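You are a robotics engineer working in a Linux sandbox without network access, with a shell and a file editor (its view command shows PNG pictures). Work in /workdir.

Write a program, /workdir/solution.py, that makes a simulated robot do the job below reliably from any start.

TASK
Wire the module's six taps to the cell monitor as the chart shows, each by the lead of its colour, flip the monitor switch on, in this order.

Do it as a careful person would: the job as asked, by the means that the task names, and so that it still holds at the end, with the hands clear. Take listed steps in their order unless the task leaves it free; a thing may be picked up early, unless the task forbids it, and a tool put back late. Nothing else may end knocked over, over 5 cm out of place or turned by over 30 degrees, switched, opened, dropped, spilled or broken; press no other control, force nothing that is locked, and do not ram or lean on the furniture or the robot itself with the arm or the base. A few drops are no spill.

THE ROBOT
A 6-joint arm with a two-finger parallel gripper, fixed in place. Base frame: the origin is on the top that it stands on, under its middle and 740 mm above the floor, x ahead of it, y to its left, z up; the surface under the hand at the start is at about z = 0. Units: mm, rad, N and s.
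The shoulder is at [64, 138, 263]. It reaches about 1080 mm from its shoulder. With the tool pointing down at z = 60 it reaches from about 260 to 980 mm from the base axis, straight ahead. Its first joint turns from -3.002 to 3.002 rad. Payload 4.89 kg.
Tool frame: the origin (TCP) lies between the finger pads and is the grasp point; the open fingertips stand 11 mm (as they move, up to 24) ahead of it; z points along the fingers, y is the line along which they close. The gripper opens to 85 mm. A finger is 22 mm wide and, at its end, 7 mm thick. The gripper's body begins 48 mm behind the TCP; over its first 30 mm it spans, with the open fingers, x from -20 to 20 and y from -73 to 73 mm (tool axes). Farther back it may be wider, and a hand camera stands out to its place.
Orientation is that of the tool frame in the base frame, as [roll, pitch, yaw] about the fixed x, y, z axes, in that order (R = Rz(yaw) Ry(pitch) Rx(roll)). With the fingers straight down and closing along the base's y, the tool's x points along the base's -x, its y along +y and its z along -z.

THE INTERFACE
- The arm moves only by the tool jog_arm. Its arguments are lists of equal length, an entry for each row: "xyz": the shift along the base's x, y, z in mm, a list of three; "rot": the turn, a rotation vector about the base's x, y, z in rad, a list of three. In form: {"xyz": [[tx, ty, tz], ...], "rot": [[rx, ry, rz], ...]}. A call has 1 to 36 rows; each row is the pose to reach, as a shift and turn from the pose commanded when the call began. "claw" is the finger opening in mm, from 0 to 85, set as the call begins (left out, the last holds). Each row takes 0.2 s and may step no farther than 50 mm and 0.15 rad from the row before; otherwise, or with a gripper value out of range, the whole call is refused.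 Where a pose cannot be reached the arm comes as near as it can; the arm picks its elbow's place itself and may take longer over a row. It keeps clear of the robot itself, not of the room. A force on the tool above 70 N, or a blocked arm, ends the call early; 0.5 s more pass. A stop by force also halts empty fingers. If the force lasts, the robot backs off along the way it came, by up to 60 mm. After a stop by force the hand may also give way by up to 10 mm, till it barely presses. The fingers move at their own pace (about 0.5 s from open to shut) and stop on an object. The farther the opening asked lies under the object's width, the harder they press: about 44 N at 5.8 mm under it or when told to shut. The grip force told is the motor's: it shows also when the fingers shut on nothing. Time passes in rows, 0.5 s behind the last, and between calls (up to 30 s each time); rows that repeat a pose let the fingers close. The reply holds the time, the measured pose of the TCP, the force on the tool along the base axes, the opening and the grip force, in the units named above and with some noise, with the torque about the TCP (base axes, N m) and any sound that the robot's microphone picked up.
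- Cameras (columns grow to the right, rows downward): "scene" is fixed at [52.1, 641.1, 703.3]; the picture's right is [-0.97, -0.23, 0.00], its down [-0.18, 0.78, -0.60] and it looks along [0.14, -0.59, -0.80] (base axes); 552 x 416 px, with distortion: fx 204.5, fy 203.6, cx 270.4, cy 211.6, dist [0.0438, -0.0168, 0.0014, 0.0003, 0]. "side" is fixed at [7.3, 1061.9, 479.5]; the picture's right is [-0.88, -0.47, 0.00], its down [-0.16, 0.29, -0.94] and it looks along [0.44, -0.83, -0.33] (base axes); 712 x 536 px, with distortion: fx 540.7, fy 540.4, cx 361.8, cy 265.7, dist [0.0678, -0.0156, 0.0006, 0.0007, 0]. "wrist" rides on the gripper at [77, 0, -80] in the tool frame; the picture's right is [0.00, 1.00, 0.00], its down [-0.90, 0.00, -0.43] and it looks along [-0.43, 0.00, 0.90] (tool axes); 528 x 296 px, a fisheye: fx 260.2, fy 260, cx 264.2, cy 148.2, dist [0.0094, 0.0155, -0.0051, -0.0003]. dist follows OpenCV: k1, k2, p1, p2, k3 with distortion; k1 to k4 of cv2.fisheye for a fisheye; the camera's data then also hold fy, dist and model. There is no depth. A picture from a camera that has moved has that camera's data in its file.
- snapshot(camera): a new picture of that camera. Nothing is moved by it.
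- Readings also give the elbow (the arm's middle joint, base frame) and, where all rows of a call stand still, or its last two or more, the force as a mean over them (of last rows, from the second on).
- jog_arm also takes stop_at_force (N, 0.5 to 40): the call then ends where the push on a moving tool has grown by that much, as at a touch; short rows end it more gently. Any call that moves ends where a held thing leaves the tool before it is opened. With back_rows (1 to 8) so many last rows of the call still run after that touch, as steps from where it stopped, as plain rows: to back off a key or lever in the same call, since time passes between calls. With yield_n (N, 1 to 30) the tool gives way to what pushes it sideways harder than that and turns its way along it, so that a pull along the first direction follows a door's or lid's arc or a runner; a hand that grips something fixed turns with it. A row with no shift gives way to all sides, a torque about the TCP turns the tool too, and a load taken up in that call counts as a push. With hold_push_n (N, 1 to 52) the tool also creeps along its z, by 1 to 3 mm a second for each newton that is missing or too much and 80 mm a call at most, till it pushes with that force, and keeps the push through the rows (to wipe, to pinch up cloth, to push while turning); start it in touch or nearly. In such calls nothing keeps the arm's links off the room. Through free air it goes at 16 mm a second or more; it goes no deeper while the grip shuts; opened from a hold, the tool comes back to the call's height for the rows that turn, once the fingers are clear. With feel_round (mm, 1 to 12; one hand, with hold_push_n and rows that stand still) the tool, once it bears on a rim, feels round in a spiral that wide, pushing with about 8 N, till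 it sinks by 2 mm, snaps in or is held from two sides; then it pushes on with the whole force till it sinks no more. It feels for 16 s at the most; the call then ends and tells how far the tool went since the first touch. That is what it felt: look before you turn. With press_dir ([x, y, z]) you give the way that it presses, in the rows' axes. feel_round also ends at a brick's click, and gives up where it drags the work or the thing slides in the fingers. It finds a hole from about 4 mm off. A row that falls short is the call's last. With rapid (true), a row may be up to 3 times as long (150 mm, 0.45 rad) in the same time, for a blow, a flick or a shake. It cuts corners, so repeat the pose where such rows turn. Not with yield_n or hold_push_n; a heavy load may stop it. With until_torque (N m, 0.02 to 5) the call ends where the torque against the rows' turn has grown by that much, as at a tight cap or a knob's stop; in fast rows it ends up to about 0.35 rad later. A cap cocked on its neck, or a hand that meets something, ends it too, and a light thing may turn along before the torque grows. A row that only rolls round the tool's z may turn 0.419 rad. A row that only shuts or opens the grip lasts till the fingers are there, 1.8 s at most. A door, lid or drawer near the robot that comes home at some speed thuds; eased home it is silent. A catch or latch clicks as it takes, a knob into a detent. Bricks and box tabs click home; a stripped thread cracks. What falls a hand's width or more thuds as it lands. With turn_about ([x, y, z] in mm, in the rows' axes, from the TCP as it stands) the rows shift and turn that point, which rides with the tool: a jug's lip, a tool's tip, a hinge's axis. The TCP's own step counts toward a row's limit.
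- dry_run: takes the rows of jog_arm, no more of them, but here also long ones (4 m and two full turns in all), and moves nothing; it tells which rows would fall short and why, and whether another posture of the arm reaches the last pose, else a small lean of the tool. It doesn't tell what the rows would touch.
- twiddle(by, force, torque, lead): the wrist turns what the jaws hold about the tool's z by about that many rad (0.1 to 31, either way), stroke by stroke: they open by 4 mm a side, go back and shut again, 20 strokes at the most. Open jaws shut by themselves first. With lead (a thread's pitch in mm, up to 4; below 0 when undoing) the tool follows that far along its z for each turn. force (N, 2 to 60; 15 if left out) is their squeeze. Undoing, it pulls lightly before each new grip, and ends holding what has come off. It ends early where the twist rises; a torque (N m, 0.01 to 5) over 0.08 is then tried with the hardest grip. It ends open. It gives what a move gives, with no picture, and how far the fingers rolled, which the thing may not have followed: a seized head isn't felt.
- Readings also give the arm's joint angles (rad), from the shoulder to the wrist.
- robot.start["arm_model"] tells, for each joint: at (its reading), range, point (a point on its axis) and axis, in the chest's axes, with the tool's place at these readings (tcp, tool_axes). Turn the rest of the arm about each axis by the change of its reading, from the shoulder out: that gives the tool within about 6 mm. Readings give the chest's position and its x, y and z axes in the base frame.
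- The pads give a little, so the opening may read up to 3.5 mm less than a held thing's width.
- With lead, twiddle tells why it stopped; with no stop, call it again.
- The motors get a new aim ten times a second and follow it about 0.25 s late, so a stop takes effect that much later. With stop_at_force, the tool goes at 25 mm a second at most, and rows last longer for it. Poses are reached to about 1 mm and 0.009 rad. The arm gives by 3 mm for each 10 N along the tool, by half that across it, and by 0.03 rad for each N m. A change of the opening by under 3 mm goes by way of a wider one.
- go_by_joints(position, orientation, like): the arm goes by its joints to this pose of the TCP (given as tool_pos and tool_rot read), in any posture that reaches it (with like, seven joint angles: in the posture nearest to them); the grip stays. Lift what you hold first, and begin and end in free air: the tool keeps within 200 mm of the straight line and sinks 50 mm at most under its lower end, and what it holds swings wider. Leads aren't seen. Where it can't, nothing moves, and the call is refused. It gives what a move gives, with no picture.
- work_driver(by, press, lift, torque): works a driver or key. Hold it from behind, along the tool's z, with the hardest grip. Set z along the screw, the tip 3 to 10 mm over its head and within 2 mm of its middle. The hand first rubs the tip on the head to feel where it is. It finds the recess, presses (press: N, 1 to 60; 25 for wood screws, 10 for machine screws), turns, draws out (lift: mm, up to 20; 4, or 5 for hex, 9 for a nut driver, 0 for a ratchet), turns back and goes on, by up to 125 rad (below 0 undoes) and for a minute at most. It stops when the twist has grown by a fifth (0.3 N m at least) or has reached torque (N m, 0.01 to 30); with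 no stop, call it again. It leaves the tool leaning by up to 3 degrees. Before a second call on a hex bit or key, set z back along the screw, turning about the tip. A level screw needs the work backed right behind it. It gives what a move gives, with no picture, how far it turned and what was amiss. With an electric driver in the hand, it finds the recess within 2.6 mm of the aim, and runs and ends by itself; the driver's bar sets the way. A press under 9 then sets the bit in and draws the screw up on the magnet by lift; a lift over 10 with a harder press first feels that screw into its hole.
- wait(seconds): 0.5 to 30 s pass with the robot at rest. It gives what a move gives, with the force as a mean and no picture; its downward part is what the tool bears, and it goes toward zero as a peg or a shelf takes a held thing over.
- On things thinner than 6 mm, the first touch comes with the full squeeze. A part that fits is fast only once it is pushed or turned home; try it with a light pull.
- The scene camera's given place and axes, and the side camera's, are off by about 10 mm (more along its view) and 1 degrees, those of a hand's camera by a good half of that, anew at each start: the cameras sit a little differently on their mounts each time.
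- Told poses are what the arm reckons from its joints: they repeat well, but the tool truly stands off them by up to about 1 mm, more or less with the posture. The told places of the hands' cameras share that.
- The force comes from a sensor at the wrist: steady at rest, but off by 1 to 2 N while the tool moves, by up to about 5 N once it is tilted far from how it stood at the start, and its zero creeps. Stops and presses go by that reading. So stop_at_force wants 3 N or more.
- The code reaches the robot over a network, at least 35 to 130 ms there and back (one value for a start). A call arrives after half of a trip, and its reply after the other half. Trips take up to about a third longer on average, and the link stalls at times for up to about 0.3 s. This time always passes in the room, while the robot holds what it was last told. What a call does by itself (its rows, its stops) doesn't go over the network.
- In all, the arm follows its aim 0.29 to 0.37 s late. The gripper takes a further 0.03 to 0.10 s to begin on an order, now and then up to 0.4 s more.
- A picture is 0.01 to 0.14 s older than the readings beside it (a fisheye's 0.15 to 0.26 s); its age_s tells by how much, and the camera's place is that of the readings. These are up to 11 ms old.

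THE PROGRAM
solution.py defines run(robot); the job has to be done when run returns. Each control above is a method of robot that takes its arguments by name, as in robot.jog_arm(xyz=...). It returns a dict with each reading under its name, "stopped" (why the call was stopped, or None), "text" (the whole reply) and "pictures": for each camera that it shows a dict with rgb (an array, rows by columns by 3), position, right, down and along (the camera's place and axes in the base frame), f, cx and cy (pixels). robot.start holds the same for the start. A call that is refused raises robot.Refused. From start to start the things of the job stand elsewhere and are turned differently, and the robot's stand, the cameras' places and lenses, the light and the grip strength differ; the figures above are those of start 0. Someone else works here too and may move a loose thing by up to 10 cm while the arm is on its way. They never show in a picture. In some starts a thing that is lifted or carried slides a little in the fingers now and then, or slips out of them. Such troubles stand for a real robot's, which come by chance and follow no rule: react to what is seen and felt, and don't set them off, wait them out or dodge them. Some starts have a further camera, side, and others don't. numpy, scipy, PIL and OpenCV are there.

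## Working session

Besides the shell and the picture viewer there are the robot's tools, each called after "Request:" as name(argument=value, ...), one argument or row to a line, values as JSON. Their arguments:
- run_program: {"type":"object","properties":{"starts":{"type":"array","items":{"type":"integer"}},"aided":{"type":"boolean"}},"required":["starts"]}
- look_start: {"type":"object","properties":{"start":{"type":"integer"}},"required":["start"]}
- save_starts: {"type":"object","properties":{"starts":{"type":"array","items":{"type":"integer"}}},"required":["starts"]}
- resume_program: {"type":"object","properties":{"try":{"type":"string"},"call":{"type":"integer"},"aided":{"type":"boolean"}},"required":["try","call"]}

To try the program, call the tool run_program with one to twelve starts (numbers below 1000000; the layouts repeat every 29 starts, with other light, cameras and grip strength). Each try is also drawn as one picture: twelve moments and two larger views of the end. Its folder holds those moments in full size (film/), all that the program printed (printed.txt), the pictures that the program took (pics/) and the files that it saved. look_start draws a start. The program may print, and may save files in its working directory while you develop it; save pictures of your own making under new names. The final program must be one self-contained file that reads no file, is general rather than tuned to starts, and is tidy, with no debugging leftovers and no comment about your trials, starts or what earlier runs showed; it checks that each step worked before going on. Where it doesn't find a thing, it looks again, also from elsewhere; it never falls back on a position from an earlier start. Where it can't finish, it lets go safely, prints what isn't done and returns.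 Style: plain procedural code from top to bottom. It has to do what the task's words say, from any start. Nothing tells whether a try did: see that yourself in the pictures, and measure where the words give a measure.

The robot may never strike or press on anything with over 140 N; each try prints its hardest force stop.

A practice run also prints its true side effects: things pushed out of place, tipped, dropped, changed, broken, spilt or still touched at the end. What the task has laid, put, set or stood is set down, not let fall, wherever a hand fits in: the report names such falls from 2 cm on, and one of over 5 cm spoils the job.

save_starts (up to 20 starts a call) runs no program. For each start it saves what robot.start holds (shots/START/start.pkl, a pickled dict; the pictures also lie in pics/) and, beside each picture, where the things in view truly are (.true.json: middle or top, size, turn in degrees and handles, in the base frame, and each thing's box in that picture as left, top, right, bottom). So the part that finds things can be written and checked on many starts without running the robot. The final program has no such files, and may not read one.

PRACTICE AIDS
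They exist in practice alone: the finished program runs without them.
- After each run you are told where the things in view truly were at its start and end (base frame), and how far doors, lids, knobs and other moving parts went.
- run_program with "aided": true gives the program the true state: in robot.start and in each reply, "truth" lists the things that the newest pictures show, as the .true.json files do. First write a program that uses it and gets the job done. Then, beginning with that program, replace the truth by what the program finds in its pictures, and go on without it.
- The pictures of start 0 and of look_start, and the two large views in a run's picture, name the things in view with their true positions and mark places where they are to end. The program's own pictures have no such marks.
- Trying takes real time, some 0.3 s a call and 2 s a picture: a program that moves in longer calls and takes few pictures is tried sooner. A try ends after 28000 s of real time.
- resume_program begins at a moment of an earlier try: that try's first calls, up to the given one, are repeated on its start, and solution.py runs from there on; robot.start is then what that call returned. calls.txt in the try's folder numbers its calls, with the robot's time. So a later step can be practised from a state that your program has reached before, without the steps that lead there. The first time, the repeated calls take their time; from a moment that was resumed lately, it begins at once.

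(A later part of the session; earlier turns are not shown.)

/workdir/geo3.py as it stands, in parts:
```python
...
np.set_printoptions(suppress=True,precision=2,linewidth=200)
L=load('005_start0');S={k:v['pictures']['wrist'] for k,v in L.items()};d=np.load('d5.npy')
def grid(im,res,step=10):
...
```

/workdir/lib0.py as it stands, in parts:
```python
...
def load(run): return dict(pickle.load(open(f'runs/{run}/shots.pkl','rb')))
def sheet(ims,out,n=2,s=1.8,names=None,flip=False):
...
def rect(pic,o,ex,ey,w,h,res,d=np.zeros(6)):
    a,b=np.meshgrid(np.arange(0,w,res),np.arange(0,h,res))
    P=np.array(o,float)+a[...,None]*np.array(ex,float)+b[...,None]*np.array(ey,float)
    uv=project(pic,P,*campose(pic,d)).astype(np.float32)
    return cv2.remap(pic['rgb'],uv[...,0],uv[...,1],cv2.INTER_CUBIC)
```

Request:
run_program(
  starts=[1,2,3,4,5,6,7,8,11,13,17,18],
  aided=true,
)

```text
start 1: the program ran to its end; ended at 8 s after 6 calls; force stops 0; side effects: none; picture: runs/012_start1/film.png
truly, at the start (base frame, mm): black lead middle [608.0, 274.0, 10.0]; black plug middle [497.0, 192.0, 14.0], turned 135.0 degrees; black plug middle [525.0, 164.0, 14.0], turned 135.0 degrees; brown lead middle [710.0, 172.0, 10.0]; brown plug middle [598.0, 90.0, 14.0], turned 135.0 degrees; brown plug middle [626.0, 61.0, 14.0], turned 135.0 degrees; red lead middle [659.0, 223.0, 10.0]; red plug middle [548.0, 141.0, 14.0], turned 135.0 degrees; red plug middle [576.0, 112.0, 14.0], turned 135.0 degrees; orange lead middle [36.0, -405.0, 10.0]; orange plug middle [119.0, -294.0, 14.0], turned -45.0 degrees; orange plug middle [147.0, -322.0, 14.0], turned -45.0 degrees; yellow lead middle [-15.0, -354.0, 10.0]; yellow plug middle [68.0, -243.0, 14.0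], turned -45.0 degrees; yellow plug middle [96.0, -272.0, 14.0], turned -45.0 degrees; green lead middle [87.0, -456.0, 10.0]
truly, at the end (base frame, mm): black lead middle [608.0, 274.0, 10.0]; black plug middle [497.0, 192.0, 14.0], turned 135.0 degrees; black plug middle [525.0, 164.0, 14.0], turned 135.0 degrees; brown lead middle [710.0, 172.0, 10.0]; brown plug middle [598.0, 90.0, 14.0], turned 135.0 degrees; brown plug middle [626.0, 61.0, 14.0], turned 135.0 degrees; red lead middle [659.0, 223.0, 10.0]; red plug middle [548.0, 141.0, 14.0], turned 135.0 degrees; red plug middle [576.0, 112.0, 14.0], turned 135.0 degrees; orange lead middle [36.0, -405.0, 10.0]; orange plug middle [119.0, -294.0, 14.0], turned -45.0 degrees; orange plug middle [147.0, -322.0, 14.0], turned -45.0 degrees; yellow lead middle [-15.0, -354.0, 10.0]; yellow plug middle [68.0, -243.0, 14.0], turned -45.0 degrees; yellow plug middle [96.0, -272.0, 14.0], turned -45.0 degrees; green lead middle [87.0, -456.0, 10.0]
-> [400.   0. 400.] err [0.  0.1 0. ] [0.59 0.   0.41] F [0.3, -0.5, 0.2] T [0.07, 0.04, -0.01] gap 85.2 0.1  
SNAP ov0.0 []
-> [ 320.05 -219.03  400.  ] err [-0.45 -0.47  0.3 ] [ 0.07  2.56 -3.59] F [0.3, 0.2, 0.2] T [-0.02, 0.04, 0.01] gap 85.2 0.2  
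SNAP ov-0.7 []
-> [320.05 219.03 400.  ] err [-0.55  0.27 -0.3 ] [ 0.31  0.26 -2.41] F [0.1, -0.8, 0.3] T [0.1, 0.01, 0.01] gap 85.2 0.1  
SNAP ov0.7 []

start 2: the program ran to its end; ended at 8 s after 6 calls; force stops 0; side effects: none; picture: runs/012_start2/film.png
truly, at the start (base frame, mm): black lead middle [224.0, 624.0, 10.0]; black plug middle [217.0, 486.0, 14.0], turned -175.0 degrees; black plug middle [257.0, 489.0, 14.0], turned -175.0 degrees; brown lead middle [367.0, 637.0, 10.0]; brown plug middle [360.0, 499.0, 14.0], turned -175.0 degrees; brown plug middle [400.0, 503.0, 14.0], turned -175.0 degrees; red lead middle [296.0, 631.0, 10.0]; red plug middle [288.0, 492.0, 14.0], turned -175.0 degrees; red plug middle [328.0, 496.0, 14.0], turned -175.0 degrees; orange lead middle [312.0, -261.0, 10.0]; orange plug middle [292.0, -124.0, 14.0], turned 0.0 degrees; orange plug middle [332.0, -124.0, 14.0], turned 0.0 degrees; yellow lead middle [240.0, -261.0, 10.0]; yellow plug middle [220.0, -124.0, 14.0], turned 0.0 degrees; yellow plug middle [260.0, -124.0, 14.0], turned 0.0 degrees; green lead middle [384.0, -261.0, 10.0]
truly, at the end (base frame, mm): black lead middle [224.0, 624.0, 10.0]; black plug middle [217.0, 486.0, 14.0], turned -175.0 degrees; black plug middle [257.0, 489.0, 14.0], turned -175.0 degrees; brown lead middle [367.0, 637.0, 10.0]; brown plug middle [360.0, 499.0, 14.0], turned -175.0 degrees; brown plug middle [400.0, 503.0, 14.0], turned -175.0 degrees; red lead middle [296.0, 631.0, 10.0]; red plug middle [288.0, 492.0, 14.0], turned -175.0 degrees; red plug middle [328.0, 496.0, 14.0], turned -175.0 degrees; orange lead middle [312.0, -261.0, 10.0]; orange plug middle [292.0, -124.0, 14.0],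 turned 0.0 degrees; orange plug middle [332.0, -124.0, 14.0], turned 0.0 degrees; yellow lead middle [240.0, -261.0, 10.0]; yellow plug middle [220.0, -124.0, 14.0], turned 0.0 degrees; yellow plug middle [260.0, -124.0, 14.0], turned 0.0 degrees; green lead middle [384.0, -261.0, 10.0]
-> [400.   0. 400.] err [ 0.   0.4 -0.5] [ 1.59 -0.   -0.41] F [-0.6, 0.4, 0.4] T [-0.07, -0.07, 0.01] gap 85.1 0.1  
SNAP ov0.0 []
-> [ 320.05 -219.03  400.  ] err [-0.65  0.03  0.2 ] [-2.38 -1.92  2.41] F [-0.7, 0.2, 0.6] T [-0.03, -0.09, 0.01] gap 85.1 0.1  
SNAP ov-0.7 []
-> [320.05 219.03 400.  ] err [-0.05  0.37  0.1 ] [ 0.45  0.38 -1.41] F [-0.6, 0.0, 0.1] T [0.0, -0.1, 0.01] gap 85.1 0.0  
SNAP ov0.7 []

start 3: the program ran to its end; ended at 3 s after 6 calls; force stops 0; side effects: none; picture: runs/012_start3/film.png
truly, at the start (base frame, mm): black lead middle [-73.0, 381.0, 10.0]; black plug middle [18.0, 277.0, 14.0], turned -130.0 degrees; black plug middle [44.0, 307.0, 14.0], turned -130.0 degrees; brown lead middle [20.0, 491.0, 10.0]; brown plug middle [112.0, 386.0, 14.0], turned -130.0 degrees; brown plug middle [138.0, 417.0, 14.0], turned -130.0 degrees; red lead middle [-26.0, 436.0, 10.0]; red plug middle [65.0, 332.0, 14.0], turned -130.0 degrees; red plug middle [91.0, 362.0, 14.0], turned -130.0 degrees; orange lead middle [617.0, -176.0, 10.0]; orange plug middle [506.0, -93.0, 14.0], turned 45.0 degrees; orange plug middle [535.0, -65.0, 14.0], turned 45.0 degrees; yellow lead middle [566.0, -227.0, 10.0]; yellow plug middle [455.0, -144.0, 14.0], turned 45.0 degrees; yellow plug middle [484.0, -116.0, 14.0], turned 45.0 degrees; green lead middle [668.0, -125.0, 10.0]
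truly, at the end (base frame, mm): black lead middle [-73.0, 381.0, 10.0]; black plug middle [18.0, 277.0, 14.0], turned -130.0 degrees; black plug middle [44.0, 307.0, 14.0], turned -130.0 degrees; brown lead middle [20.0, 491.0, 10.0]; brown plug middle [112.0, 386.0, 14.0], turned -130.0 degrees; brown plug middle [138.0, 417.0, 14.0], turned -130.0 degrees; red lead middle [-26.0, 436.0, 10.0]; red plug middle [65.0, 332.0, 14.0], turned -130.0 degrees; red plug middle [91.0, 362.0, 14.0], turned -130.0 degrees; orange lead middle [617.0, -176.0, 10.0]; orange plug middle [506.0, -93.0, 14.0], turned 45.0 degrees; orange plug middle [535.0, -65.0, 14.0], turned 45.0 degrees; yellow lead middle [566.0, -227.0, 10.0]; yellow plug middle [455.0, -144.0, 14.0], turned 45.0 degrees; yellow plug middle [484.0, -116.0, 14.0], turned 45.0 degrees; green lead middle [668.0, -125.0, 10.0]
-> [400.   0. 400.] err [-207.9  369.6   83.1] [ 1.59  1.   -1.59] F [-0.2, 0.1, 0.1] T [-0.04, -0.02, 0.0] gap 85.3 0.1  ["out of reach, approached as far as the arm can: row 3 (row 3: the arm would meet the robot's body; short by 37.0 mm and 0.0 rad)"]
SNAP ov0.0 []
-> [ 320.05 -219.03  400.  ] err [-128.05  588.83   83.1 ] [  0.57  -0.21 698.41] F [-0.3, 0.2, 0.1] T [-0.05, -0.04, 0.0] gap 85.3 0.0  ["out of reach, approached as far as the arm can: row 1 (row 1: the arm would meet the robot's body; short by 43.0 mm and 0.052 rad)"]
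SNAP ov-0.7 []
-> [320.05 219.03 400.  ] err [-128.05  150.77   83.1 ] [   0.57    0.21 -701.59] F [-0.3, 0.4, 0.2] T [-0.09, -0.03, 0.01] gap 85.3 0.1  ["out of reach, approached as far as the arm can: row 1 (row 1: the arm would meet the robot's body; short by 36.0 mm and 0.122 rad)"]
SNAP ov0.7 []

start 4: the program ran to its end; ended at 10 s after 6 calls; force stops 0; side effects: none; picture: runs/012_start4/film.png
truly, at the start (base frame, mm): black lead middle [238.0, 18.0, 10.0]; black plug middle [217.0, -119.0, 14.0], turned 180.0 degrees; black plug middle [257.0, -119.0, 14.0], turned 180.0 degrees; brown lead middle [382.0, 17.0, 10.0]; brown plug middle [361.0, -120.0, 14.0], turned 180.0 degrees; brown plug middle [401.0, -120.0, 14.0], turned 180.0 degrees; red lead middle [310.0, 18.0, 10.0]; red plug middle [289.0, -119.0, 14.0], turned 180.0 degrees; red plug middle [329.0, -119.0, 14.0], turned 180.0 degrees; orange lead middle [312.0, -861.0, 10.0]; orange plug middle [292.0, -724.0, 14.0], turned 0.0 degrees; orange plug middle [332.0, -724.0, 14.0], turned 0.0 degrees; yellow lead middle [240.0, -861.0, 10.0]; yellow plug middle [220.0, -724.0, 14.0], turned 0.0 degrees; yellow plug middle [260.0, -724.0, 14.0], turned 0.0 degrees; green lead middle [384.0, -861.0, 10.0]
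truly, at the end (base frame, mm): black lead middle [238.0, 18.0, 10.0]; black plug middle [217.0, -119.0, 14.0], turned 180.0 degrees; black plug middle [257.0, -119.0, 14.0], turned 180.0 degrees; brown lead middle [382.0, 17.0, 10.0]; brown plug middle [361.0, -120.0, 14.0], turned 180.0 degrees; brown plug middle [401.0, -120.0, 14.0], turned 180.0 degrees; red lead middle [310.0, 18.0, 10.0]; red plug middle [289.0, -119.0, 14.0], turned 180.0 degrees; red plug middle [329.0, -119.0, 14.0], turned 180.0 degrees; orange lead middle [312.0, -861.0, 10.0]; orange plug middle [292.0, -724.0, 14.0], turned 0.0 degrees; orange plug middle [332.0, -724.0, 14.0], turned 0.0 degrees; yellow lead middle [240.0, -861.0, 10.0]; yellow plug middle [220.0, -724.0, 14.0], turned 0.0 degrees; yellow plug middle [260.0, -724.0, 14.0], turned 0.0 degrees; green lead middle [384.0, -861.0, 10.0]
-> [400.   0. 400.] err [0.  0.2 0. ] [-1.59  0.   -0.41] F [-0.3, 0.1, 0.3] T [-0.02, -0.07, 0.0] gap 85.3 0.1  
SNAP ov0.0 []
-> [ 320.05 -219.03  400.  ] err [0.05 0.03 0.  ] [-0.31  0.26  1.41] F [-0.7, 0.0, 0.0] T [0.0, -0.09, 0.0] gap 85.3 0.1  
SNAP ov-0.7 []
-> [320.05 219.03 400.  ] err [-0.85  0.07  0.3 ] [-1.74  1.15  1.59] F [-0.7, -0.9, 0.0] T [0.14, -0.12, 0.01] gap 85.3 0.1  
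SNAP ov0.7 []

start 5: the program ran to its end; ended at 7 s after 6 calls; force stops 0; side effects: none; picture: runs/012_start5/film.png
truly, at the start (base frame, mm): black lead middle [585.0, 278.0, 10.0]; black plug middle [482.0, 186.0, 14.0], turned 140.0 degrees; black plug middle [513.0, 160.0, 14.0], turned 140.0 degrees; brown lead middle [696.0, 186.0, 10.0]; brown plug middle [593.0, 94.0, 14.0], turned 140.0 degrees; brown plug middle [623.0, 68.0, 14.0], turned 140.0 degrees; red lead middle [640.0, 232.0, 10.0]; red plug middle [537.0, 140.0, 14.0], turned 140.0 degrees; red plug middle [568.0, 114.0, 14.0], turned 140.0 degrees; orange lead middle [36.0, -405.0, 10.0]; orange plug middle [119.0, -294.0, 14.0], turned -45.0 degrees; orange plug middle [147.0, -322.0, 14.0], turned -45.0 degrees; yellow lead middle [-15.0, -354.0, 10.0]; yellow plug middle [68.0, -243.0, 14.0], turned -45.0 degrees; yellow plug middle [96.0, -272.0, 14.0], turned -45.0 degrees; green lead middle [87.0, -456.0, 10.0]
truly, at the end (base frame, mm): black lead middle [585.0, 278.0, 10.0]; black plug middle [482.0, 186.0, 14.0], turned 140.0 degrees; black plug middle [513.0, 160.0, 14.0], turned 140.0 degrees; brown lead middle [696.0, 186.0, 10.0]; brown plug middle [593.0, 94.0, 14.0], turned 140.0 degrees; brown plug middle [623.0, 68.0, 14.0], turned 140.0 degrees; red lead middle [640.0, 232.0, 10.0]; red plug middle [537.0, 140.0, 14.0], turned 140.0 degrees; red plug middle [568.0, 114.0, 14.0], turned 140.0 degrees; orange lead middle [36.0, -405.0, 10.0]; orange plug middle [119.0, -294.0, 14.0], turned -45.0 degrees; orange plug middle [147.0, -322.0, 14.0], turned -45.0 degrees; yellow lead middle [-15.0, -354.0, 10.0]; yellow plug middle [68.0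, -243.0, 14.0], turned -45.0 degrees; yellow plug middle [96.0, -272.0, 14.0], turned -45.0 degrees; green lead middle [87.0, -456.0, 10.0]
-> [400.   0. 400.] err [ 0.1  0.  -0.2] [ 0.59 -2.    0.41] F [0.5, 0.2, 0.3] T [-0.04, 0.05, -0.01] gap 85.1 0.1  
SNAP ov0.0 []
-> [ 320.05 -219.03  400.  ] err [-0.05  0.33  0.  ] [2.38 1.92 3.41] F [0.7, 0.3, 0.1] T [-0.06, 0.11, 0.01] gap 85.1 0.0  
SNAP ov-0.7 []
-> [320.05 219.03 400.  ] err [-0.45  0.47 -0.5 ] [-1.46 -3.84  0.59] F [0.9, -0.1, 0.1] T [-0.01, 0.11, -0.02] gap 85.1 0.0  
SNAP ov0.7 []

start 6: the program ran to its end; ended at 8 s after 6 calls; force stops 0; side effects: none; picture: runs/012_start6/film.png
truly, at the start (base frame, mm): black lead middle [602.0, 262.0, 10.0]; black plug middle [491.0, 180.0, 14.0], turned 135.0 degrees; black plug middle [519.0, 151.0, 14.0], turned 135.0 degrees; brown lead middle [704.0, 161.0, 10.0]; brown plug middle [593.0, 78.0, 14.0], turned 135.0 degrees; brown plug middle [621.0, 50.0, 14.0], turned 135.0 degrees; red lead middle [653.0, 211.0, 10.0]; red plug middle [542.0, 129.0, 14.0], turned 135.0 degrees; red plug middle [570.0, 100.0, 14.0], turned 135.0 degrees; orange lead middle [36.0, -405.0, 10.0]; orange plug middle [119.0, -294.0, 14.0], turned -45.0 degrees; orange plug middle [147.0, -322.0, 14.0], turned -45.0 degrees; yellow lead middle [-15.0, -354.0, 10.0]; yellow plug middle [68.0, -243.0, 14.0], turned -45.0 degrees; yellow plug middle [96.0, -272.0, 14.0], turned -45.0 degrees; green lead middle [87.0, -456.0, 10.0]
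truly, at the end (base frame, mm): black lead middle [602.0, 262.0, 10.0]; black plug middle [491.0, 180.0, 14.0], turned 135.0 degrees; black plug middle [519.0, 151.0, 14.0], turned 135.0 degrees; brown lead middle [704.0, 161.0, 10.0]; brown plug middle [593.0, 78.0, 14.0], turned 135.0 degrees; brown plug middle [621.0, 50.0, 14.0], turned 135.0 degrees; red lead middle [653.0, 211.0, 10.0]; red plug middle [542.0, 129.0, 14.0], turned 135.0 degrees; red plug middle [570.0, 100.0, 14.0], turned 135.0 degrees; orange lead middle [36.0, -405.0, 10.0]; orange plug middle [119.0, -294.0, 14.0], turned -45.0 degrees; orange plug middle [147.0, -322.0, 14.0], turned -45.0 degrees; yellow lead middle [-15.0, -354.0, 10.0]; yellow plug middle [68.0, -243.0, 14.0], turned -45.0 degrees; yellow plug middle [96.0, -272.0, 14.0], turned -45.0 degrees; green lead middle [87.0, -456.0, 10.0]
-> [400.   0. 400.] err [0.  0.4 0. ] [ 0.41 -0.   -0.59] F [1.1, -0.6, 0.2] T [0.08, 0.15, 0.0] gap 85.0 0.1  
SNAP ov0.0 []
-> [ 320.05 -219.03  400.  ] err [-0.25 -0.07  0.  ] [ 2.51  0.5  -0.59] F [0.7, 0.2, 0.2] T [-0.02, 0.1, -0.02] gap 85.0 0.1  
SNAP ov-0.7 []
-> [320.05 219.03 400.  ] err [-0.55  0.37  0.1 ] [-2.51  0.5   0.59] F [0.5, -0.6, -0.1] T [0.09, 0.06, 0.01] gap 85.0 0.0  
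SNAP ov0.7 []

start 7: the program ran to its end; ended at 7 s after 6 calls; force stops 0; side effects: none; picture: runs/012_start7/film.png
truly, at the start (base frame, mm): black lead middle [224.0, 710.0, 10.0]; black plug middle [207.0, 573.0, 14.0], turned -179.0 degrees; black plug middle [247.0, 574.0, 14.0], turned -179.0 degrees; brown lead middle [368.0, 714.0, 10.0]; brown plug middle [351.0, 576.0, 14.0], turned -179.0 degrees; brown plug middle [391.0, 577.0, 14.0], turned -179.0 degrees; red lead middle [296.0, 712.0, 10.0]; red plug middle [279.0, 575.0, 14.0], turned -179.0 degrees; red plug middle [319.0, 576.0, 14.0], turned -179.0 degrees; orange lead middle [312.0, -161.0, 10.0]; orange plug middle [292.0, -24.0, 14.0], turned 0.0 degrees; orange plug middle [332.0, -24.0, 14.0], turned 0.0 degrees; yellow lead middle [240.0, -161.0, 10.0]; yellow plug middle [220.0, -24.0, 14.0], turned 0.0 degrees; yellow plug middle [260.0, -24.0, 14.0], turned 0.0 degrees; green lead middle [384.0, -161.0, 10.0]
truly, at the end (base frame, mm): black lead middle [224.0, 710.0, 10.0]; black plug middle [207.0, 573.0, 14.0], turned -179.0 degrees; black plug middle [247.0, 574.0, 14.0], turned -179.0 degrees; brown lead middle [368.0, 714.0, 10.0]; brown plug middle [351.0, 576.0, 14.0], turned -179.0 degrees; brown plug middle [391.0, 577.0, 14.0], turned -179.0 degrees; red lead middle [296.0, 712.0, 10.0]; red plug middle [279.0, 575.0, 14.0], turned -179.0 degrees; red plug middle [319.0, 576.0, 14.0], turned -179.0 degrees; orange lead middle [312.0, -161.0, 10.0]; orange plug middle [292.0, -24.0, 14.0], turned 0.0 degrees; orange plug middle [332.0, -24.0, 14.0], turned 0.0 degrees; yellow lead middle [240.0, -161.0, 10.0]; yellow plug middle [220.0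, -24.0, 14.0], turned 0.0 degrees; yellow plug middle [260.0, -24.0, 14.0], turned 0.0 degrees; green lead middle [384.0, -161.0, 10.0]
-> [400.   0. 400.] err [-0.2  0.4  0.2] [ 0.59 -2.    0.59] F [-0.8, -0.5, 0.2] T [0.06, -0.1, -0.01] gap 85.2 0.0  
SNAP ov0.0 []
-> [ 320.05 -219.03  400.  ] err [-0.15  0.03 -0.2 ] [3.79 2.04 1.4 ] F [-0.2, 0.5, 0.2] T [-0.06, -0.03, 0.01] gap 85.2 0.1  
SNAP ov-0.7 []
-> [320.05 219.03 400.  ] err [-0.35  0.37 -0.6 ] [-2.12  3.44 -0.41] F [-0.4, -0.3, 0.1] T [0.05, -0.08, 0.0] gap 85.2 0.1  
SNAP ov0.7 []

start 8: the program ran to its end; ended at 8 s after 6 calls; force stops 0; side effects: none; picture: runs/012_start8/film.png
truly, at the start (base frame, mm): black lead middle [593.0, 293.0, 10.0]; black plug middle [493.0, 198.0, 14.0], turned 142.0 degrees; black plug middle [524.0, 173.0, 14.0], turned 142.0 degrees; brown lead middle [707.0, 205.0, 10.0]; brown plug middle [606.0, 109.0, 14.0], turned 142.0 degrees; brown plug middle [638.0, 84.0, 14.0], turned 142.0 degrees; red lead middle [650.0, 249.0, 10.0]; red plug middle [550.0, 153.0, 14.0], turned 142.0 degrees; red plug middle [581.0, 129.0, 14.0], turned 142.0 degrees; orange lead middle [33.0, -401.0, 10.0]; orange plug middle [117.0, -291.0, 14.0], turned -46.0 degrees; orange plug middle [145.0, -320.0, 14.0], turned -46.0 degrees; yellow lead middle [-17.0, -350.0, 10.0]; yellow plug middle [67.0, -240.0, 14.0], turned -46.0 degrees; yellow plug middle [94.0, -268.0, 14.0], turned -46.0 degrees; green lead middle [83.0, -453.0, 10.0]
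truly, at the end (base frame, mm): black lead middle [593.0, 293.0, 10.0]; black plug middle [493.0, 198.0, 14.0], turned 142.0 degrees; black plug middle [524.0, 173.0, 14.0], turned 142.0 degrees; brown lead middle [707.0, 205.0, 10.0]; brown plug middle [606.0, 109.0, 14.0], turned 142.0 degrees; brown plug middle [638.0, 84.0, 14.0], turned 142.0 degrees; red lead middle [650.0, 249.0, 10.0]; red plug middle [550.0, 153.0, 14.0], turned 142.0 degrees; red plug middle [581.0, 129.0, 14.0], turned 142.0 degrees; orange lead middle [33.0, -401.0, 10.0]; orange plug middle [117.0, -291.0, 14.0], turned -46.0 degrees; orange plug middle [145.0, -320.0, 14.0], turned -46.0 degrees; yellow lead middle [-17.0, -350.0, 10.0]; yellow plug middle [67.0, -240.0, 14.0], turned -46.0 degrees; yellow plug middle [94.0, -268.0, 14.0], turned -46.0 degrees; green lead middle [83.0, -453.0, 10.0]
-> [400.   0. 400.] err [-0.8  0.   0.1] [-1.59 -0.    1.59] F [-0.2, 0.4, 0.5] T [-0.07, -0.05, -0.01] gap 85.2 0.1  
SNAP ov0.0 []
-> [ 320.05 -219.03  400.  ] err [-0.65  0.13  0.3 ] [3.53 3.56 1.41] F [-0.5, -0.4, -0.2] T [0.07, -0.08, -0.01] gap 85.2 0.1  
SNAP ov-0.7 []
-> [320.05 219.03 400.  ] err [-0.95  0.47  0.1 ] [-5.97  1.51 -1.4 ] F [-0.5, -0.5, -0.3] T [0.06, -0.07, -0.01] gap 85.2 0.1  
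SNAP ov0.7 []

start 11: the program ran to its end; ended at 7 s after 6 calls; force stops 0; side effects: none; picture: runs/012_start11/film.png
truly, at the start (base frame, mm): black lead middle [231.0, 723.0, 10.0]; black plug middle [213.0, 586.0, 14.0], turned -179.0 degrees; black plug middle [253.0, 586.0, 14.0], turned -179.0 degrees; brown lead middle [375.0, 725.0, 10.0]; brown plug middle [357.0, 587.0, 14.0], turned -179.0 degrees; brown plug middle [397.0, 588.0, 14.0], turned -179.0 degrees; red lead middle [303.0, 724.0, 10.0]; red plug middle [285.0, 587.0, 14.0], turned -179.0 degrees; red plug middle [325.0, 587.0, 14.0], turned -179.0 degrees; orange lead middle [307.0, -165.0, 10.0]; orange plug middle [289.0, -28.0, 14.0], turned -1.0 degrees; orange plug middle [329.0, -29.0, 14.0], turned -1.0 degrees; yellow lead middle [235.0, -164.0, 10.0]; yellow plug middle [217.0, -27.0, 14.0], turned -1.0 degrees; yellow plug middle [257.0, -28.0, 14.0], turned -1.0 degrees; green lead middle [379.0, -167.0, 10.0]
truly, at the end (base frame, mm): black lead middle [231.0, 723.0, 10.0]; black plug middle [213.0, 586.0, 14.0], turned -179.0 degrees; black plug middle [253.0, 586.0, 14.0], turned -179.0 degrees; brown lead middle [375.0, 725.0, 10.0]; brown plug middle [357.0, 587.0, 14.0], turned -179.0 degrees; brown plug middle [397.0, 588.0, 14.0], turned -179.0 degrees; red lead middle [303.0, 724.0, 10.0]; red plug middle [285.0, 587.0, 14.0], turned -179.0 degrees; red plug middle [325.0, 587.0, 14.0], turned -179.0 degrees; orange lead middle [307.0, -165.0, 10.0]; orange plug middle [289.0, -28.0, 14.0], turned -1.0 degrees; orange plug middle [329.0, -29.0, 14.0], turned -1.0 degrees; yellow lead middle [235.0, -164.0, 10.0]; yellow plug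 middle [217.0, -27.0, 14.0], turned -1.0 degrees; yellow plug middle [257.0, -28.0, 14.0], turned -1.0 degrees; green lead middle [379.0, -167.0, 10.0]
-> [400.   0. 400.] err [ 0.  -0.2  0.4] [ 1.59 -1.    1.59] F [0.3, 0.0, -0.6] T [-0.02, 0.04, 0.0] gap 85.1 0.0  
SNAP ov0.0 []
-> [ 320.05 -219.03  400.  ] err [ 0.15  0.13 -0.5 ] [-0.83 -1.91  0.41] F [-0.1, 0.4, 0.1] T [-0.05, -0.02, 0.01] gap 85.1 0.1  
SNAP ov-0.7 []
-> [320.05 219.03 400.  ] err [-0.05  0.37  0.3 ] [ 1.46  3.84 -0.41] F [0.1, -0.8, -0.2] T [0.11, -0.01, 0.01] gap 85.1 0.0  
SNAP ov0.7 []

start 13: the program ran to its end; ended at 7 s after 6 calls; force stops 0; side effects: none; picture: runs/012_start13/film.png
truly, at the start (base frame, mm): black lead middle [223.0, 721.0, 10.0]; black plug middle [206.0, 583.0, 14.0], turned -179.0 degrees; black plug middle [246.0, 584.0, 14.0], turned -179.0 degrees; brown lead middle [367.0, 724.0, 10.0]; brown plug middle [350.0, 587.0, 14.0], turned -179.0 degrees; brown plug middle [390.0, 588.0, 14.0], turned -179.0 degrees; red lead middle [295.0, 723.0, 10.0]; red plug middle [278.0, 585.0, 14.0], turned -179.0 degrees; red plug middle [318.0, 586.0, 14.0], turned -179.0 degrees; orange lead middle [312.0, -161.0, 10.0]; orange plug middle [292.0, -24.0, 14.0], turned 0.0 degrees; orange plug middle [332.0, -24.0, 14.0], turned 0.0 degrees; yellow lead middle [240.0, -161.0, 10.0]; yellow plug middle [220.0, -24.0, 14.0], turned 0.0 degrees; yellow plug middle [260.0, -24.0, 14.0], turned 0.0 degrees; green lead middle [384.0, -161.0, 10.0]
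truly, at the end (base frame, mm): black lead middle [223.0, 721.0, 10.0]; black plug middle [206.0, 583.0, 14.0], turned -179.0 degrees; black plug middle [246.0, 584.0, 14.0], turned -179.0 degrees; brown lead middle [367.0, 724.0, 10.0]; brown plug middle [350.0, 587.0, 14.0], turned -179.0 degrees; brown plug middle [390.0, 588.0, 14.0], turned -179.0 degrees; red lead middle [295.0, 723.0, 10.0]; red plug middle [278.0, 585.0, 14.0], turned -179.0 degrees; red plug middle [318.0, 586.0, 14.0], turned -179.0 degrees; orange lead middle [312.0, -161.0, 10.0]; orange plug middle [292.0, -24.0, 14.0], turned 0.0 degrees; orange plug middle [332.0, -24.0, 14.0], turned 0.0 degrees; yellow lead middle [240.0, -161.0, 10.0]; yellow plug middle [220.0, -24.0, 14.0], turned 0.0 degrees; yellow plug middle [260.0, -24.0, 14.0], turned 0.0 degrees; green lead middle [384.0, -161.0, 10.0]
-> [400.   0. 400.] err [-0.4  0.  -0.3] [-0.41 -2.   -0.59] F [-0.2, -0.5, 1.1] T [0.08, 0.0, -0.03] gap 85.2 0.2  
SNAP ov0.0 []
-> [ 320.05 -219.03  400.  ] err [-0.45 -0.27  0.  ] [ 0.31 -0.26  0.41] F [-0.1, 0.0, -0.1] T [0.02, 0.01, -0.02] gap 85.2 0.1  
SNAP ov-0.7 []
-> [320.05 219.03 400.  ] err [-0.65  0.07 -0.4 ] [ 1.47  3.84 -3.41] F [0.4, -0.7, 0.1] T [0.09, 0.08, 0.0] gap 85.2 0.1  
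SNAP ov0.7 []

start 17: the program ran to its end; ended at 3 s after 6 calls; force stops 0; side effects: none; picture: runs/012_start17/film.png
truly, at the start (base frame, mm): black lead middle [231.0, 13.0, 10.0]; black plug middle [218.0, -125.0, 14.0], turned -177.0 degrees; black plug middle [258.0, -123.0, 14.0], turned -177.0 degrees; brown lead middle [375.0, 20.0, 10.0]; brown plug middle [362.0, -118.0, 14.0], turned -177.0 degrees; brown plug middle [402.0, -116.0, 14.0], turned -177.0 degrees; red lead middle [303.0, 16.0, 10.0]; red plug middle [290.0, -122.0, 14.0], turned -177.0 degrees; red plug middle [330.0, -120.0, 14.0], turned -177.0 degrees; orange lead middle [312.0, -861.0, 10.0]; orange plug middle [292.0, -724.0, 14.0], turned 0.0 degrees; orange plug middle [332.0, -724.0, 14.0], turned 0.0 degrees; yellow lead middle [240.0, -861.0, 10.0]; yellow plug middle [220.0, -724.0, 14.0], turned 0.0 degrees; yellow plug middle [260.0, -724.0, 14.0], turned 0.0 degrees; green lead middle [384.0, -861.0, 10.0]
truly, at the end (base frame, mm): black lead middle [231.0, 13.0, 10.0]; black plug middle [218.0, -125.0, 14.0], turned -177.0 degrees; black plug middle [258.0, -123.0, 14.0], turned -177.0 degrees; brown lead middle [375.0, 20.0, 10.0]; brown plug middle [362.0, -118.0, 14.0], turned -177.0 degrees; brown plug middle [402.0, -116.0, 14.0], turned -177.0 degrees; red lead middle [303.0, 16.0, 10.0]; red plug middle [290.0, -122.0, 14.0], turned -177.0 degrees; red plug middle [330.0, -120.0, 14.0], turned -177.0 degrees; orange lead middle [312.0, -861.0, 10.0]; orange plug middle [292.0, -724.0, 14.0], turned 0.0 degrees; orange plug middle [332.0, -724.0, 14.0], turned 0.0 degrees; yellow lead middle [240.0, -861.0, 10.0]; yellow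 plug middle [220.0, -724.0, 14.0], turned 0.0 degrees; yellow plug middle [260.0, -724.0, 14.0], turned 0.0 degrees; green lead middle [384.0, -861.0, 10.0]
-> [400.   0. 400.] err [-359.9 -443.2   77.6] [-1.59 -0.    0.41] F [0.3, 0.2, -0.1] T [0.01, 0.03, 0.01] gap 85.2 0.1  ["out of reach, approached as far as the arm can: row 1 (row 1: the arm would meet the robot's body; short by 11.0 mm and 0.0 rad)"]
SNAP ov0.0 []
-> [ 320.05 -219.03  400.  ] err [-279.15 -223.57   77.5 ] [  0.57  -0.21 700.41] F [-0.3, 0.0, 0.2] T [0.0, -0.05, 0.0] gap 85.2 0.0  ["out of reach, approached as far as the arm can: row 1 (row 1: the arm would meet the robot's body; short by 39.0 mm and 0.07 rad)"]
SNAP ov-0.7 []
-> [320.05 219.03 400.  ] err [-279.15 -661.63   77.5 ] [   0.57    0.21 -699.59] F [-0.4, -0.3, 0.0] T [0.05, -0.06, -0.01] gap 85.2 0.1  ["out of reach, approached as far as the arm can: row 1 (row 1: the arm would meet the robot's body; short by 42.0 mm and 0.035 rad)"]
SNAP ov0.7 []

start 18: the program ran to its end; ended at 7 s after 6 calls; force stops 0; side effects: none; picture: runs/012_start18/film.png
truly, at the start (base frame, mm): black lead middle [567.0, 227.0, 10.0]; black plug middle [455.0, 144.0, 14.0], turned 135.0 degrees; black plug middle [484.0, 116.0, 14.0], turned 135.0 degrees; brown lead middle [668.0, 125.0, 10.0]; brown plug middle [557.0, 43.0, 14.0], turned 135.0 degrees; brown plug middle [586.0, 14.0, 14.0], turned 135.0 degrees; red lead middle [618.0, 176.0, 10.0]; red plug middle [506.0, 93.0, 14.0], turned 135.0 degrees; red plug middle [535.0, 65.0, 14.0], turned 135.0 degrees; orange lead middle [1.0, -440.0, 10.0]; orange plug middle [83.0, -330.0, 14.0], turned -45.0 degrees; orange plug middle [112.0, -358.0, 14.0], turned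 -45.0 degrees; yellow lead middle [-50.0, -389.0, 10.0]; yellow plug middle [32.0, -279.0, 14.0], turned -45.0 degrees; yellow plug middle [61.0, -307.0, 14.0], turned -45.0 degrees; green lead middle [51.0, -491.0, 10.0]
truly, at the end (base frame, mm): black lead middle [567.0, 227.0, 10.0]; black plug middle [455.0, 144.0, 14.0], turned 135.0 degrees; black plug middle [484.0, 116.0, 14.0], turned 135.0 degrees; brown lead middle [668.0, 125.0, 10.0]; brown plug middle [557.0, 43.0, 14.0], turned 135.0 degrees; brown plug middle [586.0, 14.0, 14.0], turned 135.0 degrees; red lead middle [618.0, 176.0, 10.0]; red plug middle [506.0, 93.0, 14.0], turned 135.0 degrees; red plug middle [535.0, 65.0, 14.0], turned 135.0 degrees; orange lead middle [1.0, -440.0, 10.0]; orange plug middle [83.0, -330.0, 14.0], turned -45.0 degrees; orange plug middle [112.0, -358.0, 14.0], turned -45.0 degrees; yellow lead middle [-50.0, -389.0, 10.0]; yellow plug middle [32.0, -279.0, 14.0], turned -45.0 degrees; yellow plug middle [61.0, -307.0, 14.0], turned -45.0 degrees; green lead middle [51.0, -491.0, 10.0]
-> [400.   0. 400.] err [-0.5 -0.  -0.5] [ 1.59 -3.   -3.59] F [0.3, 0.1, -0.1] T [-0.02, 0.05, -0.01] gap 85.2 0.1  
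SNAP ov0.0 []
-> [ 320.05 -219.03  400.  ] err [ 0.15 -0.27  0.1 ] [ 1.22 -1.03 -1.59] F [0.4, 0.1, -0.5] T [-0.01, 0.07, -0.01] gap 85.2 0.2  
SNAP ov-0.7 []
-> [320.05 219.03 400.  ] err [-0.15  0.57 -0.6 ] [ 1.36 -4.08  1.59] F [0.0, -0.5, 0.0] T [0.08, 0.0, 0.0] gap 85.2 0.1  
SNAP ov0.7 []
```

```bash
cd /workdir && python3 - <<'EOF'
from lib0 import *
import pickle
ims=[];names=[]
for s in (17,3,4,1):
    d=pickle.load(open(f'shots/{s}/start.pkl','rb'))
    for k,v in d['pictures'].items():
        if k!='wrist':
            print(s,k,v['position']); ims.append(cv2.resize(v['rgb'],(552,416)));names.append(f'{s} {k}')
sheet(ims,'pics/a.png',3,1,names)
ims=[];names=[]
for s,k in ((1,'ov-0.7'),(2,'ov0.0'),(4,'ov-0.7'),(5,'ov0.0'),(6,'ov-0.7'),(7,'ov0.7'),(8,'ov0.0'),(11,'ov0.0'),(13,'ov0.7'),(18,'ov-0.7'),(4,'ov0.0'),(1,'ov0.7')):
    ims.append(load(f'012_start{s}')[k]['pictures']['wrist']['rgb']);names.append(f'{s} {k}')
sheet(ims,'pics/b.png',3,1,names,flip=True)
EOF
```

```text
17 scene [ 394.8 -496.1  701.7]
17 side [ 207.3 -774.4 1297.5]
3 scene [ 401.4 -488.6  705.5]
3 side [-470.1  691.5  603. ]
4 scene [ 397.7 -499.2  700.4]
4 side [ 239.5 -601.2 1340.9]
1 scene [ 216.7 -493.3  702.2]
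1 side [597.  897.1 482.1]
```

View /workdir/pics/a.png

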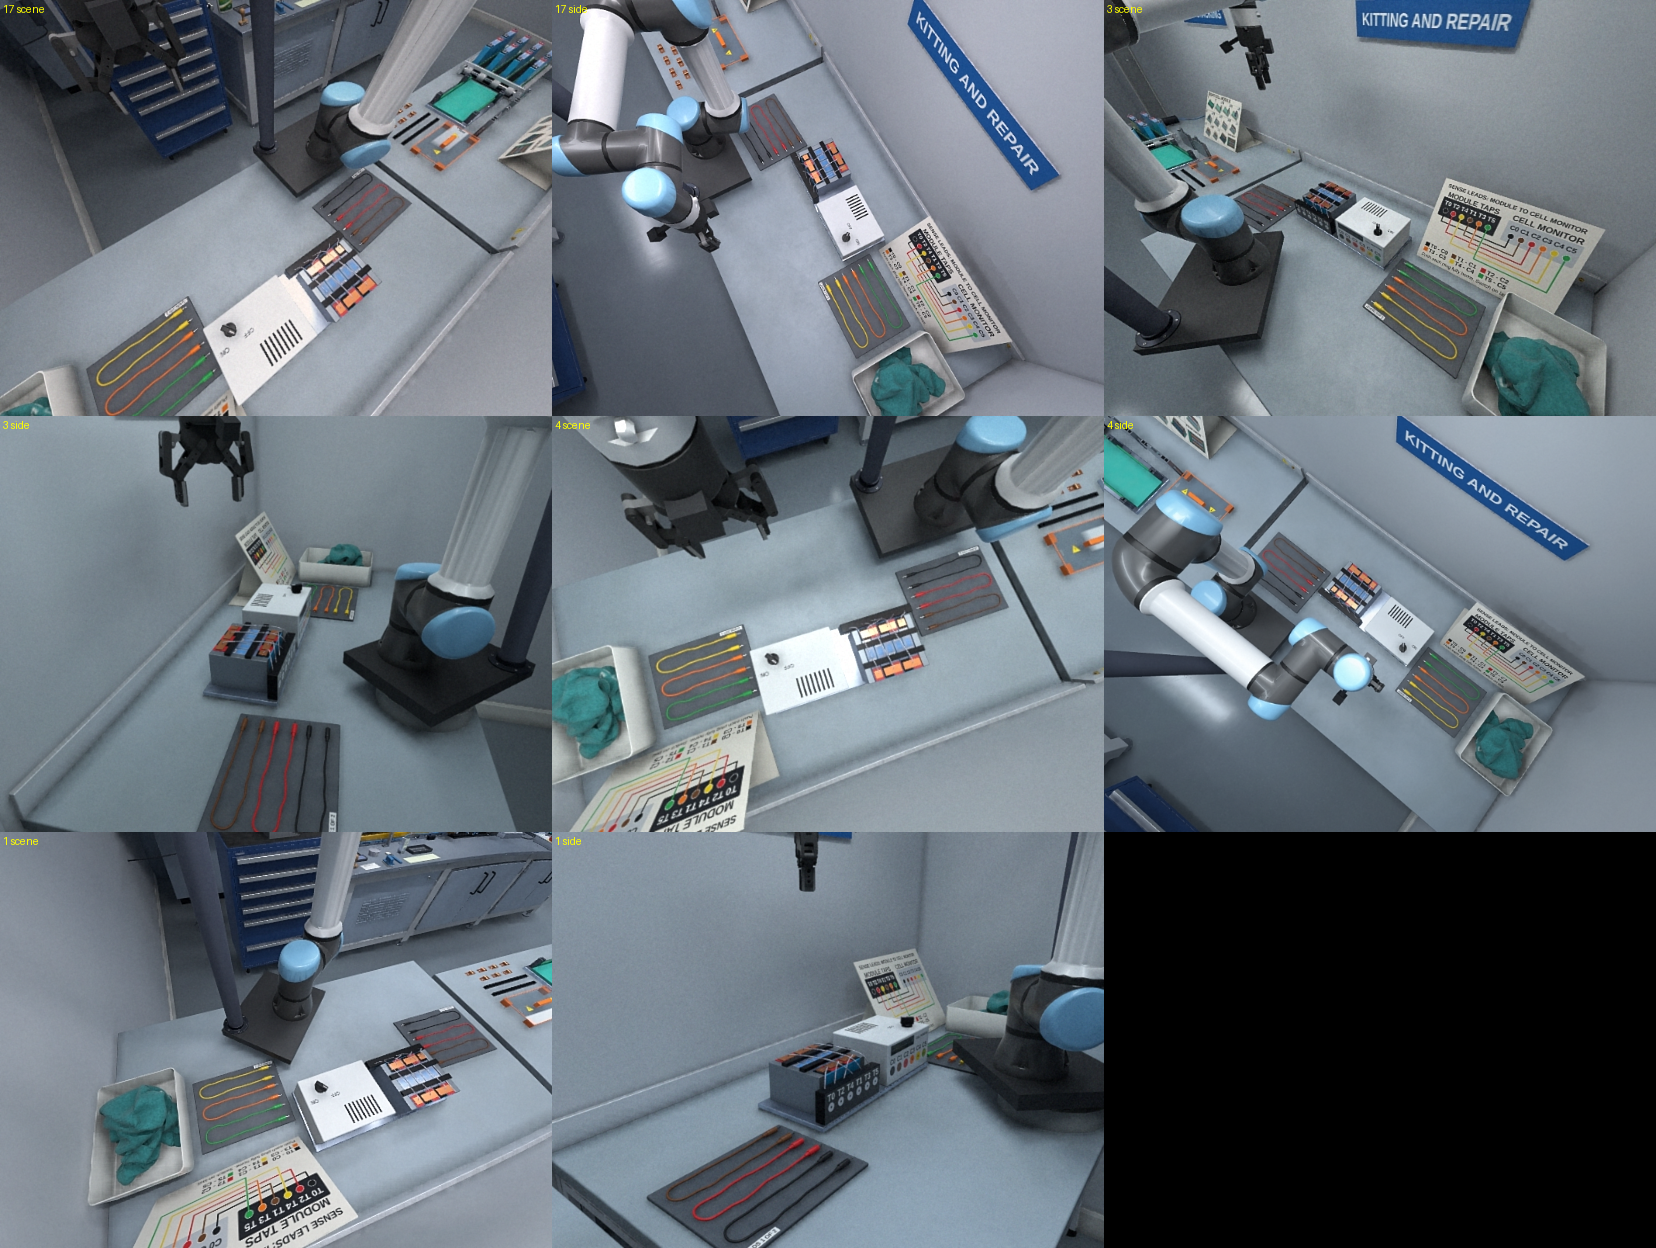

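View /workdir/pics/b.png

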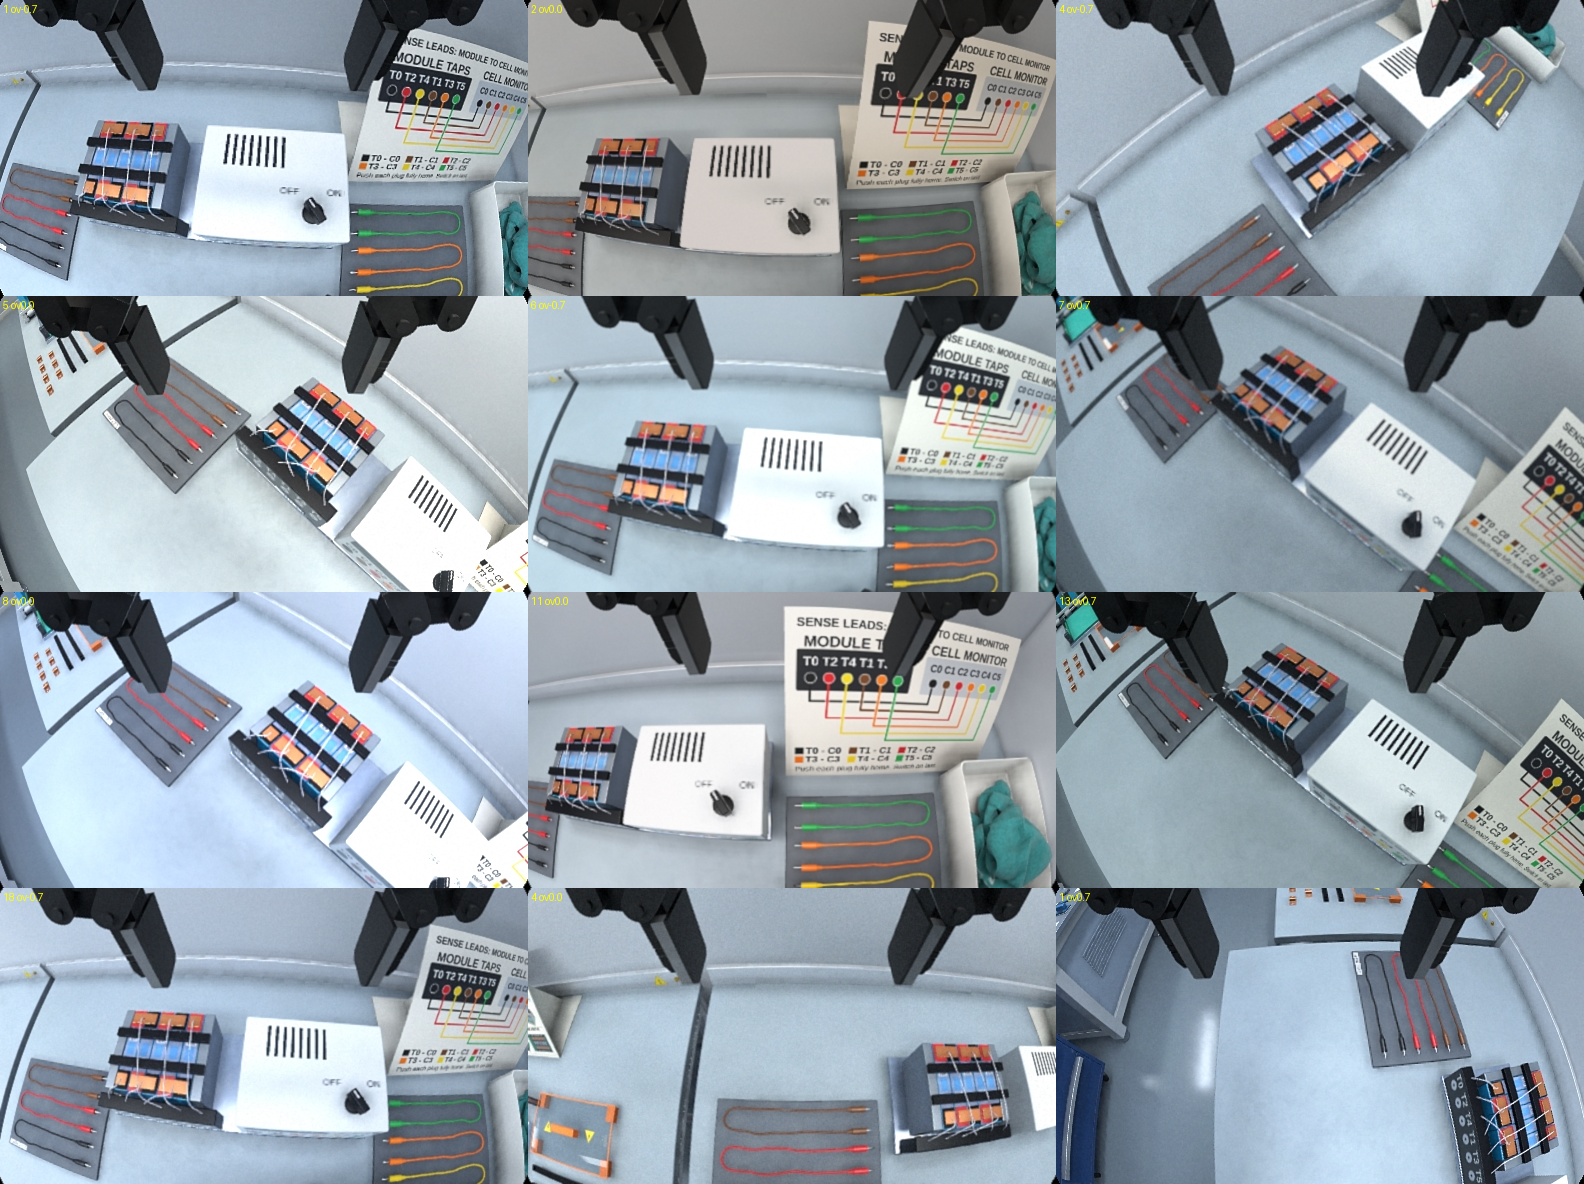

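```bash
cd /workdir && python3 - <<'EOF'
from lib0 import *
d=np.load('d5.npy');S=load('005_start0')
psi=-0.0105;n=np.array([np.cos(psi),np.sin(psi),0]);t=np.array([-n[1],n[0],0]);O=np.array([342.25,0,0])
ims=[]
for k,z,y0 in (('over',96,390),('h',125,140),('i',152,140),('i',125,140)):
    im=rect(S[k]['pictures']['wrist'],O+200*n+y0*t+[0,0,z],-t,-n,280,220,.4,d).copy()
    for x in range(0,201,20): cv2.line(im,(0,int((200-x)/.4)),(12,int((200-x)/.4)),(255,255,0));cv2.putText(im,str(x),(14,int((200-x)/.4)+4),0,.4,(255,0,0))
    for y in range(y0,y0-280,-20): cv2.line(im,(int((y0-y)/.4),538),(int((y0-y)/.4),550),(255,255,0));cv2.putText(im,str(y),(int((y0-y)/.4)-12,535),0,.4,(255,0,0))
    ims.append(im)
Image.fromarray(np.vstack([np.hstack(ims[:2]),np.hstack(ims[2:])])).save('pics/a.png')
EOF
```

```text
(no output)
```

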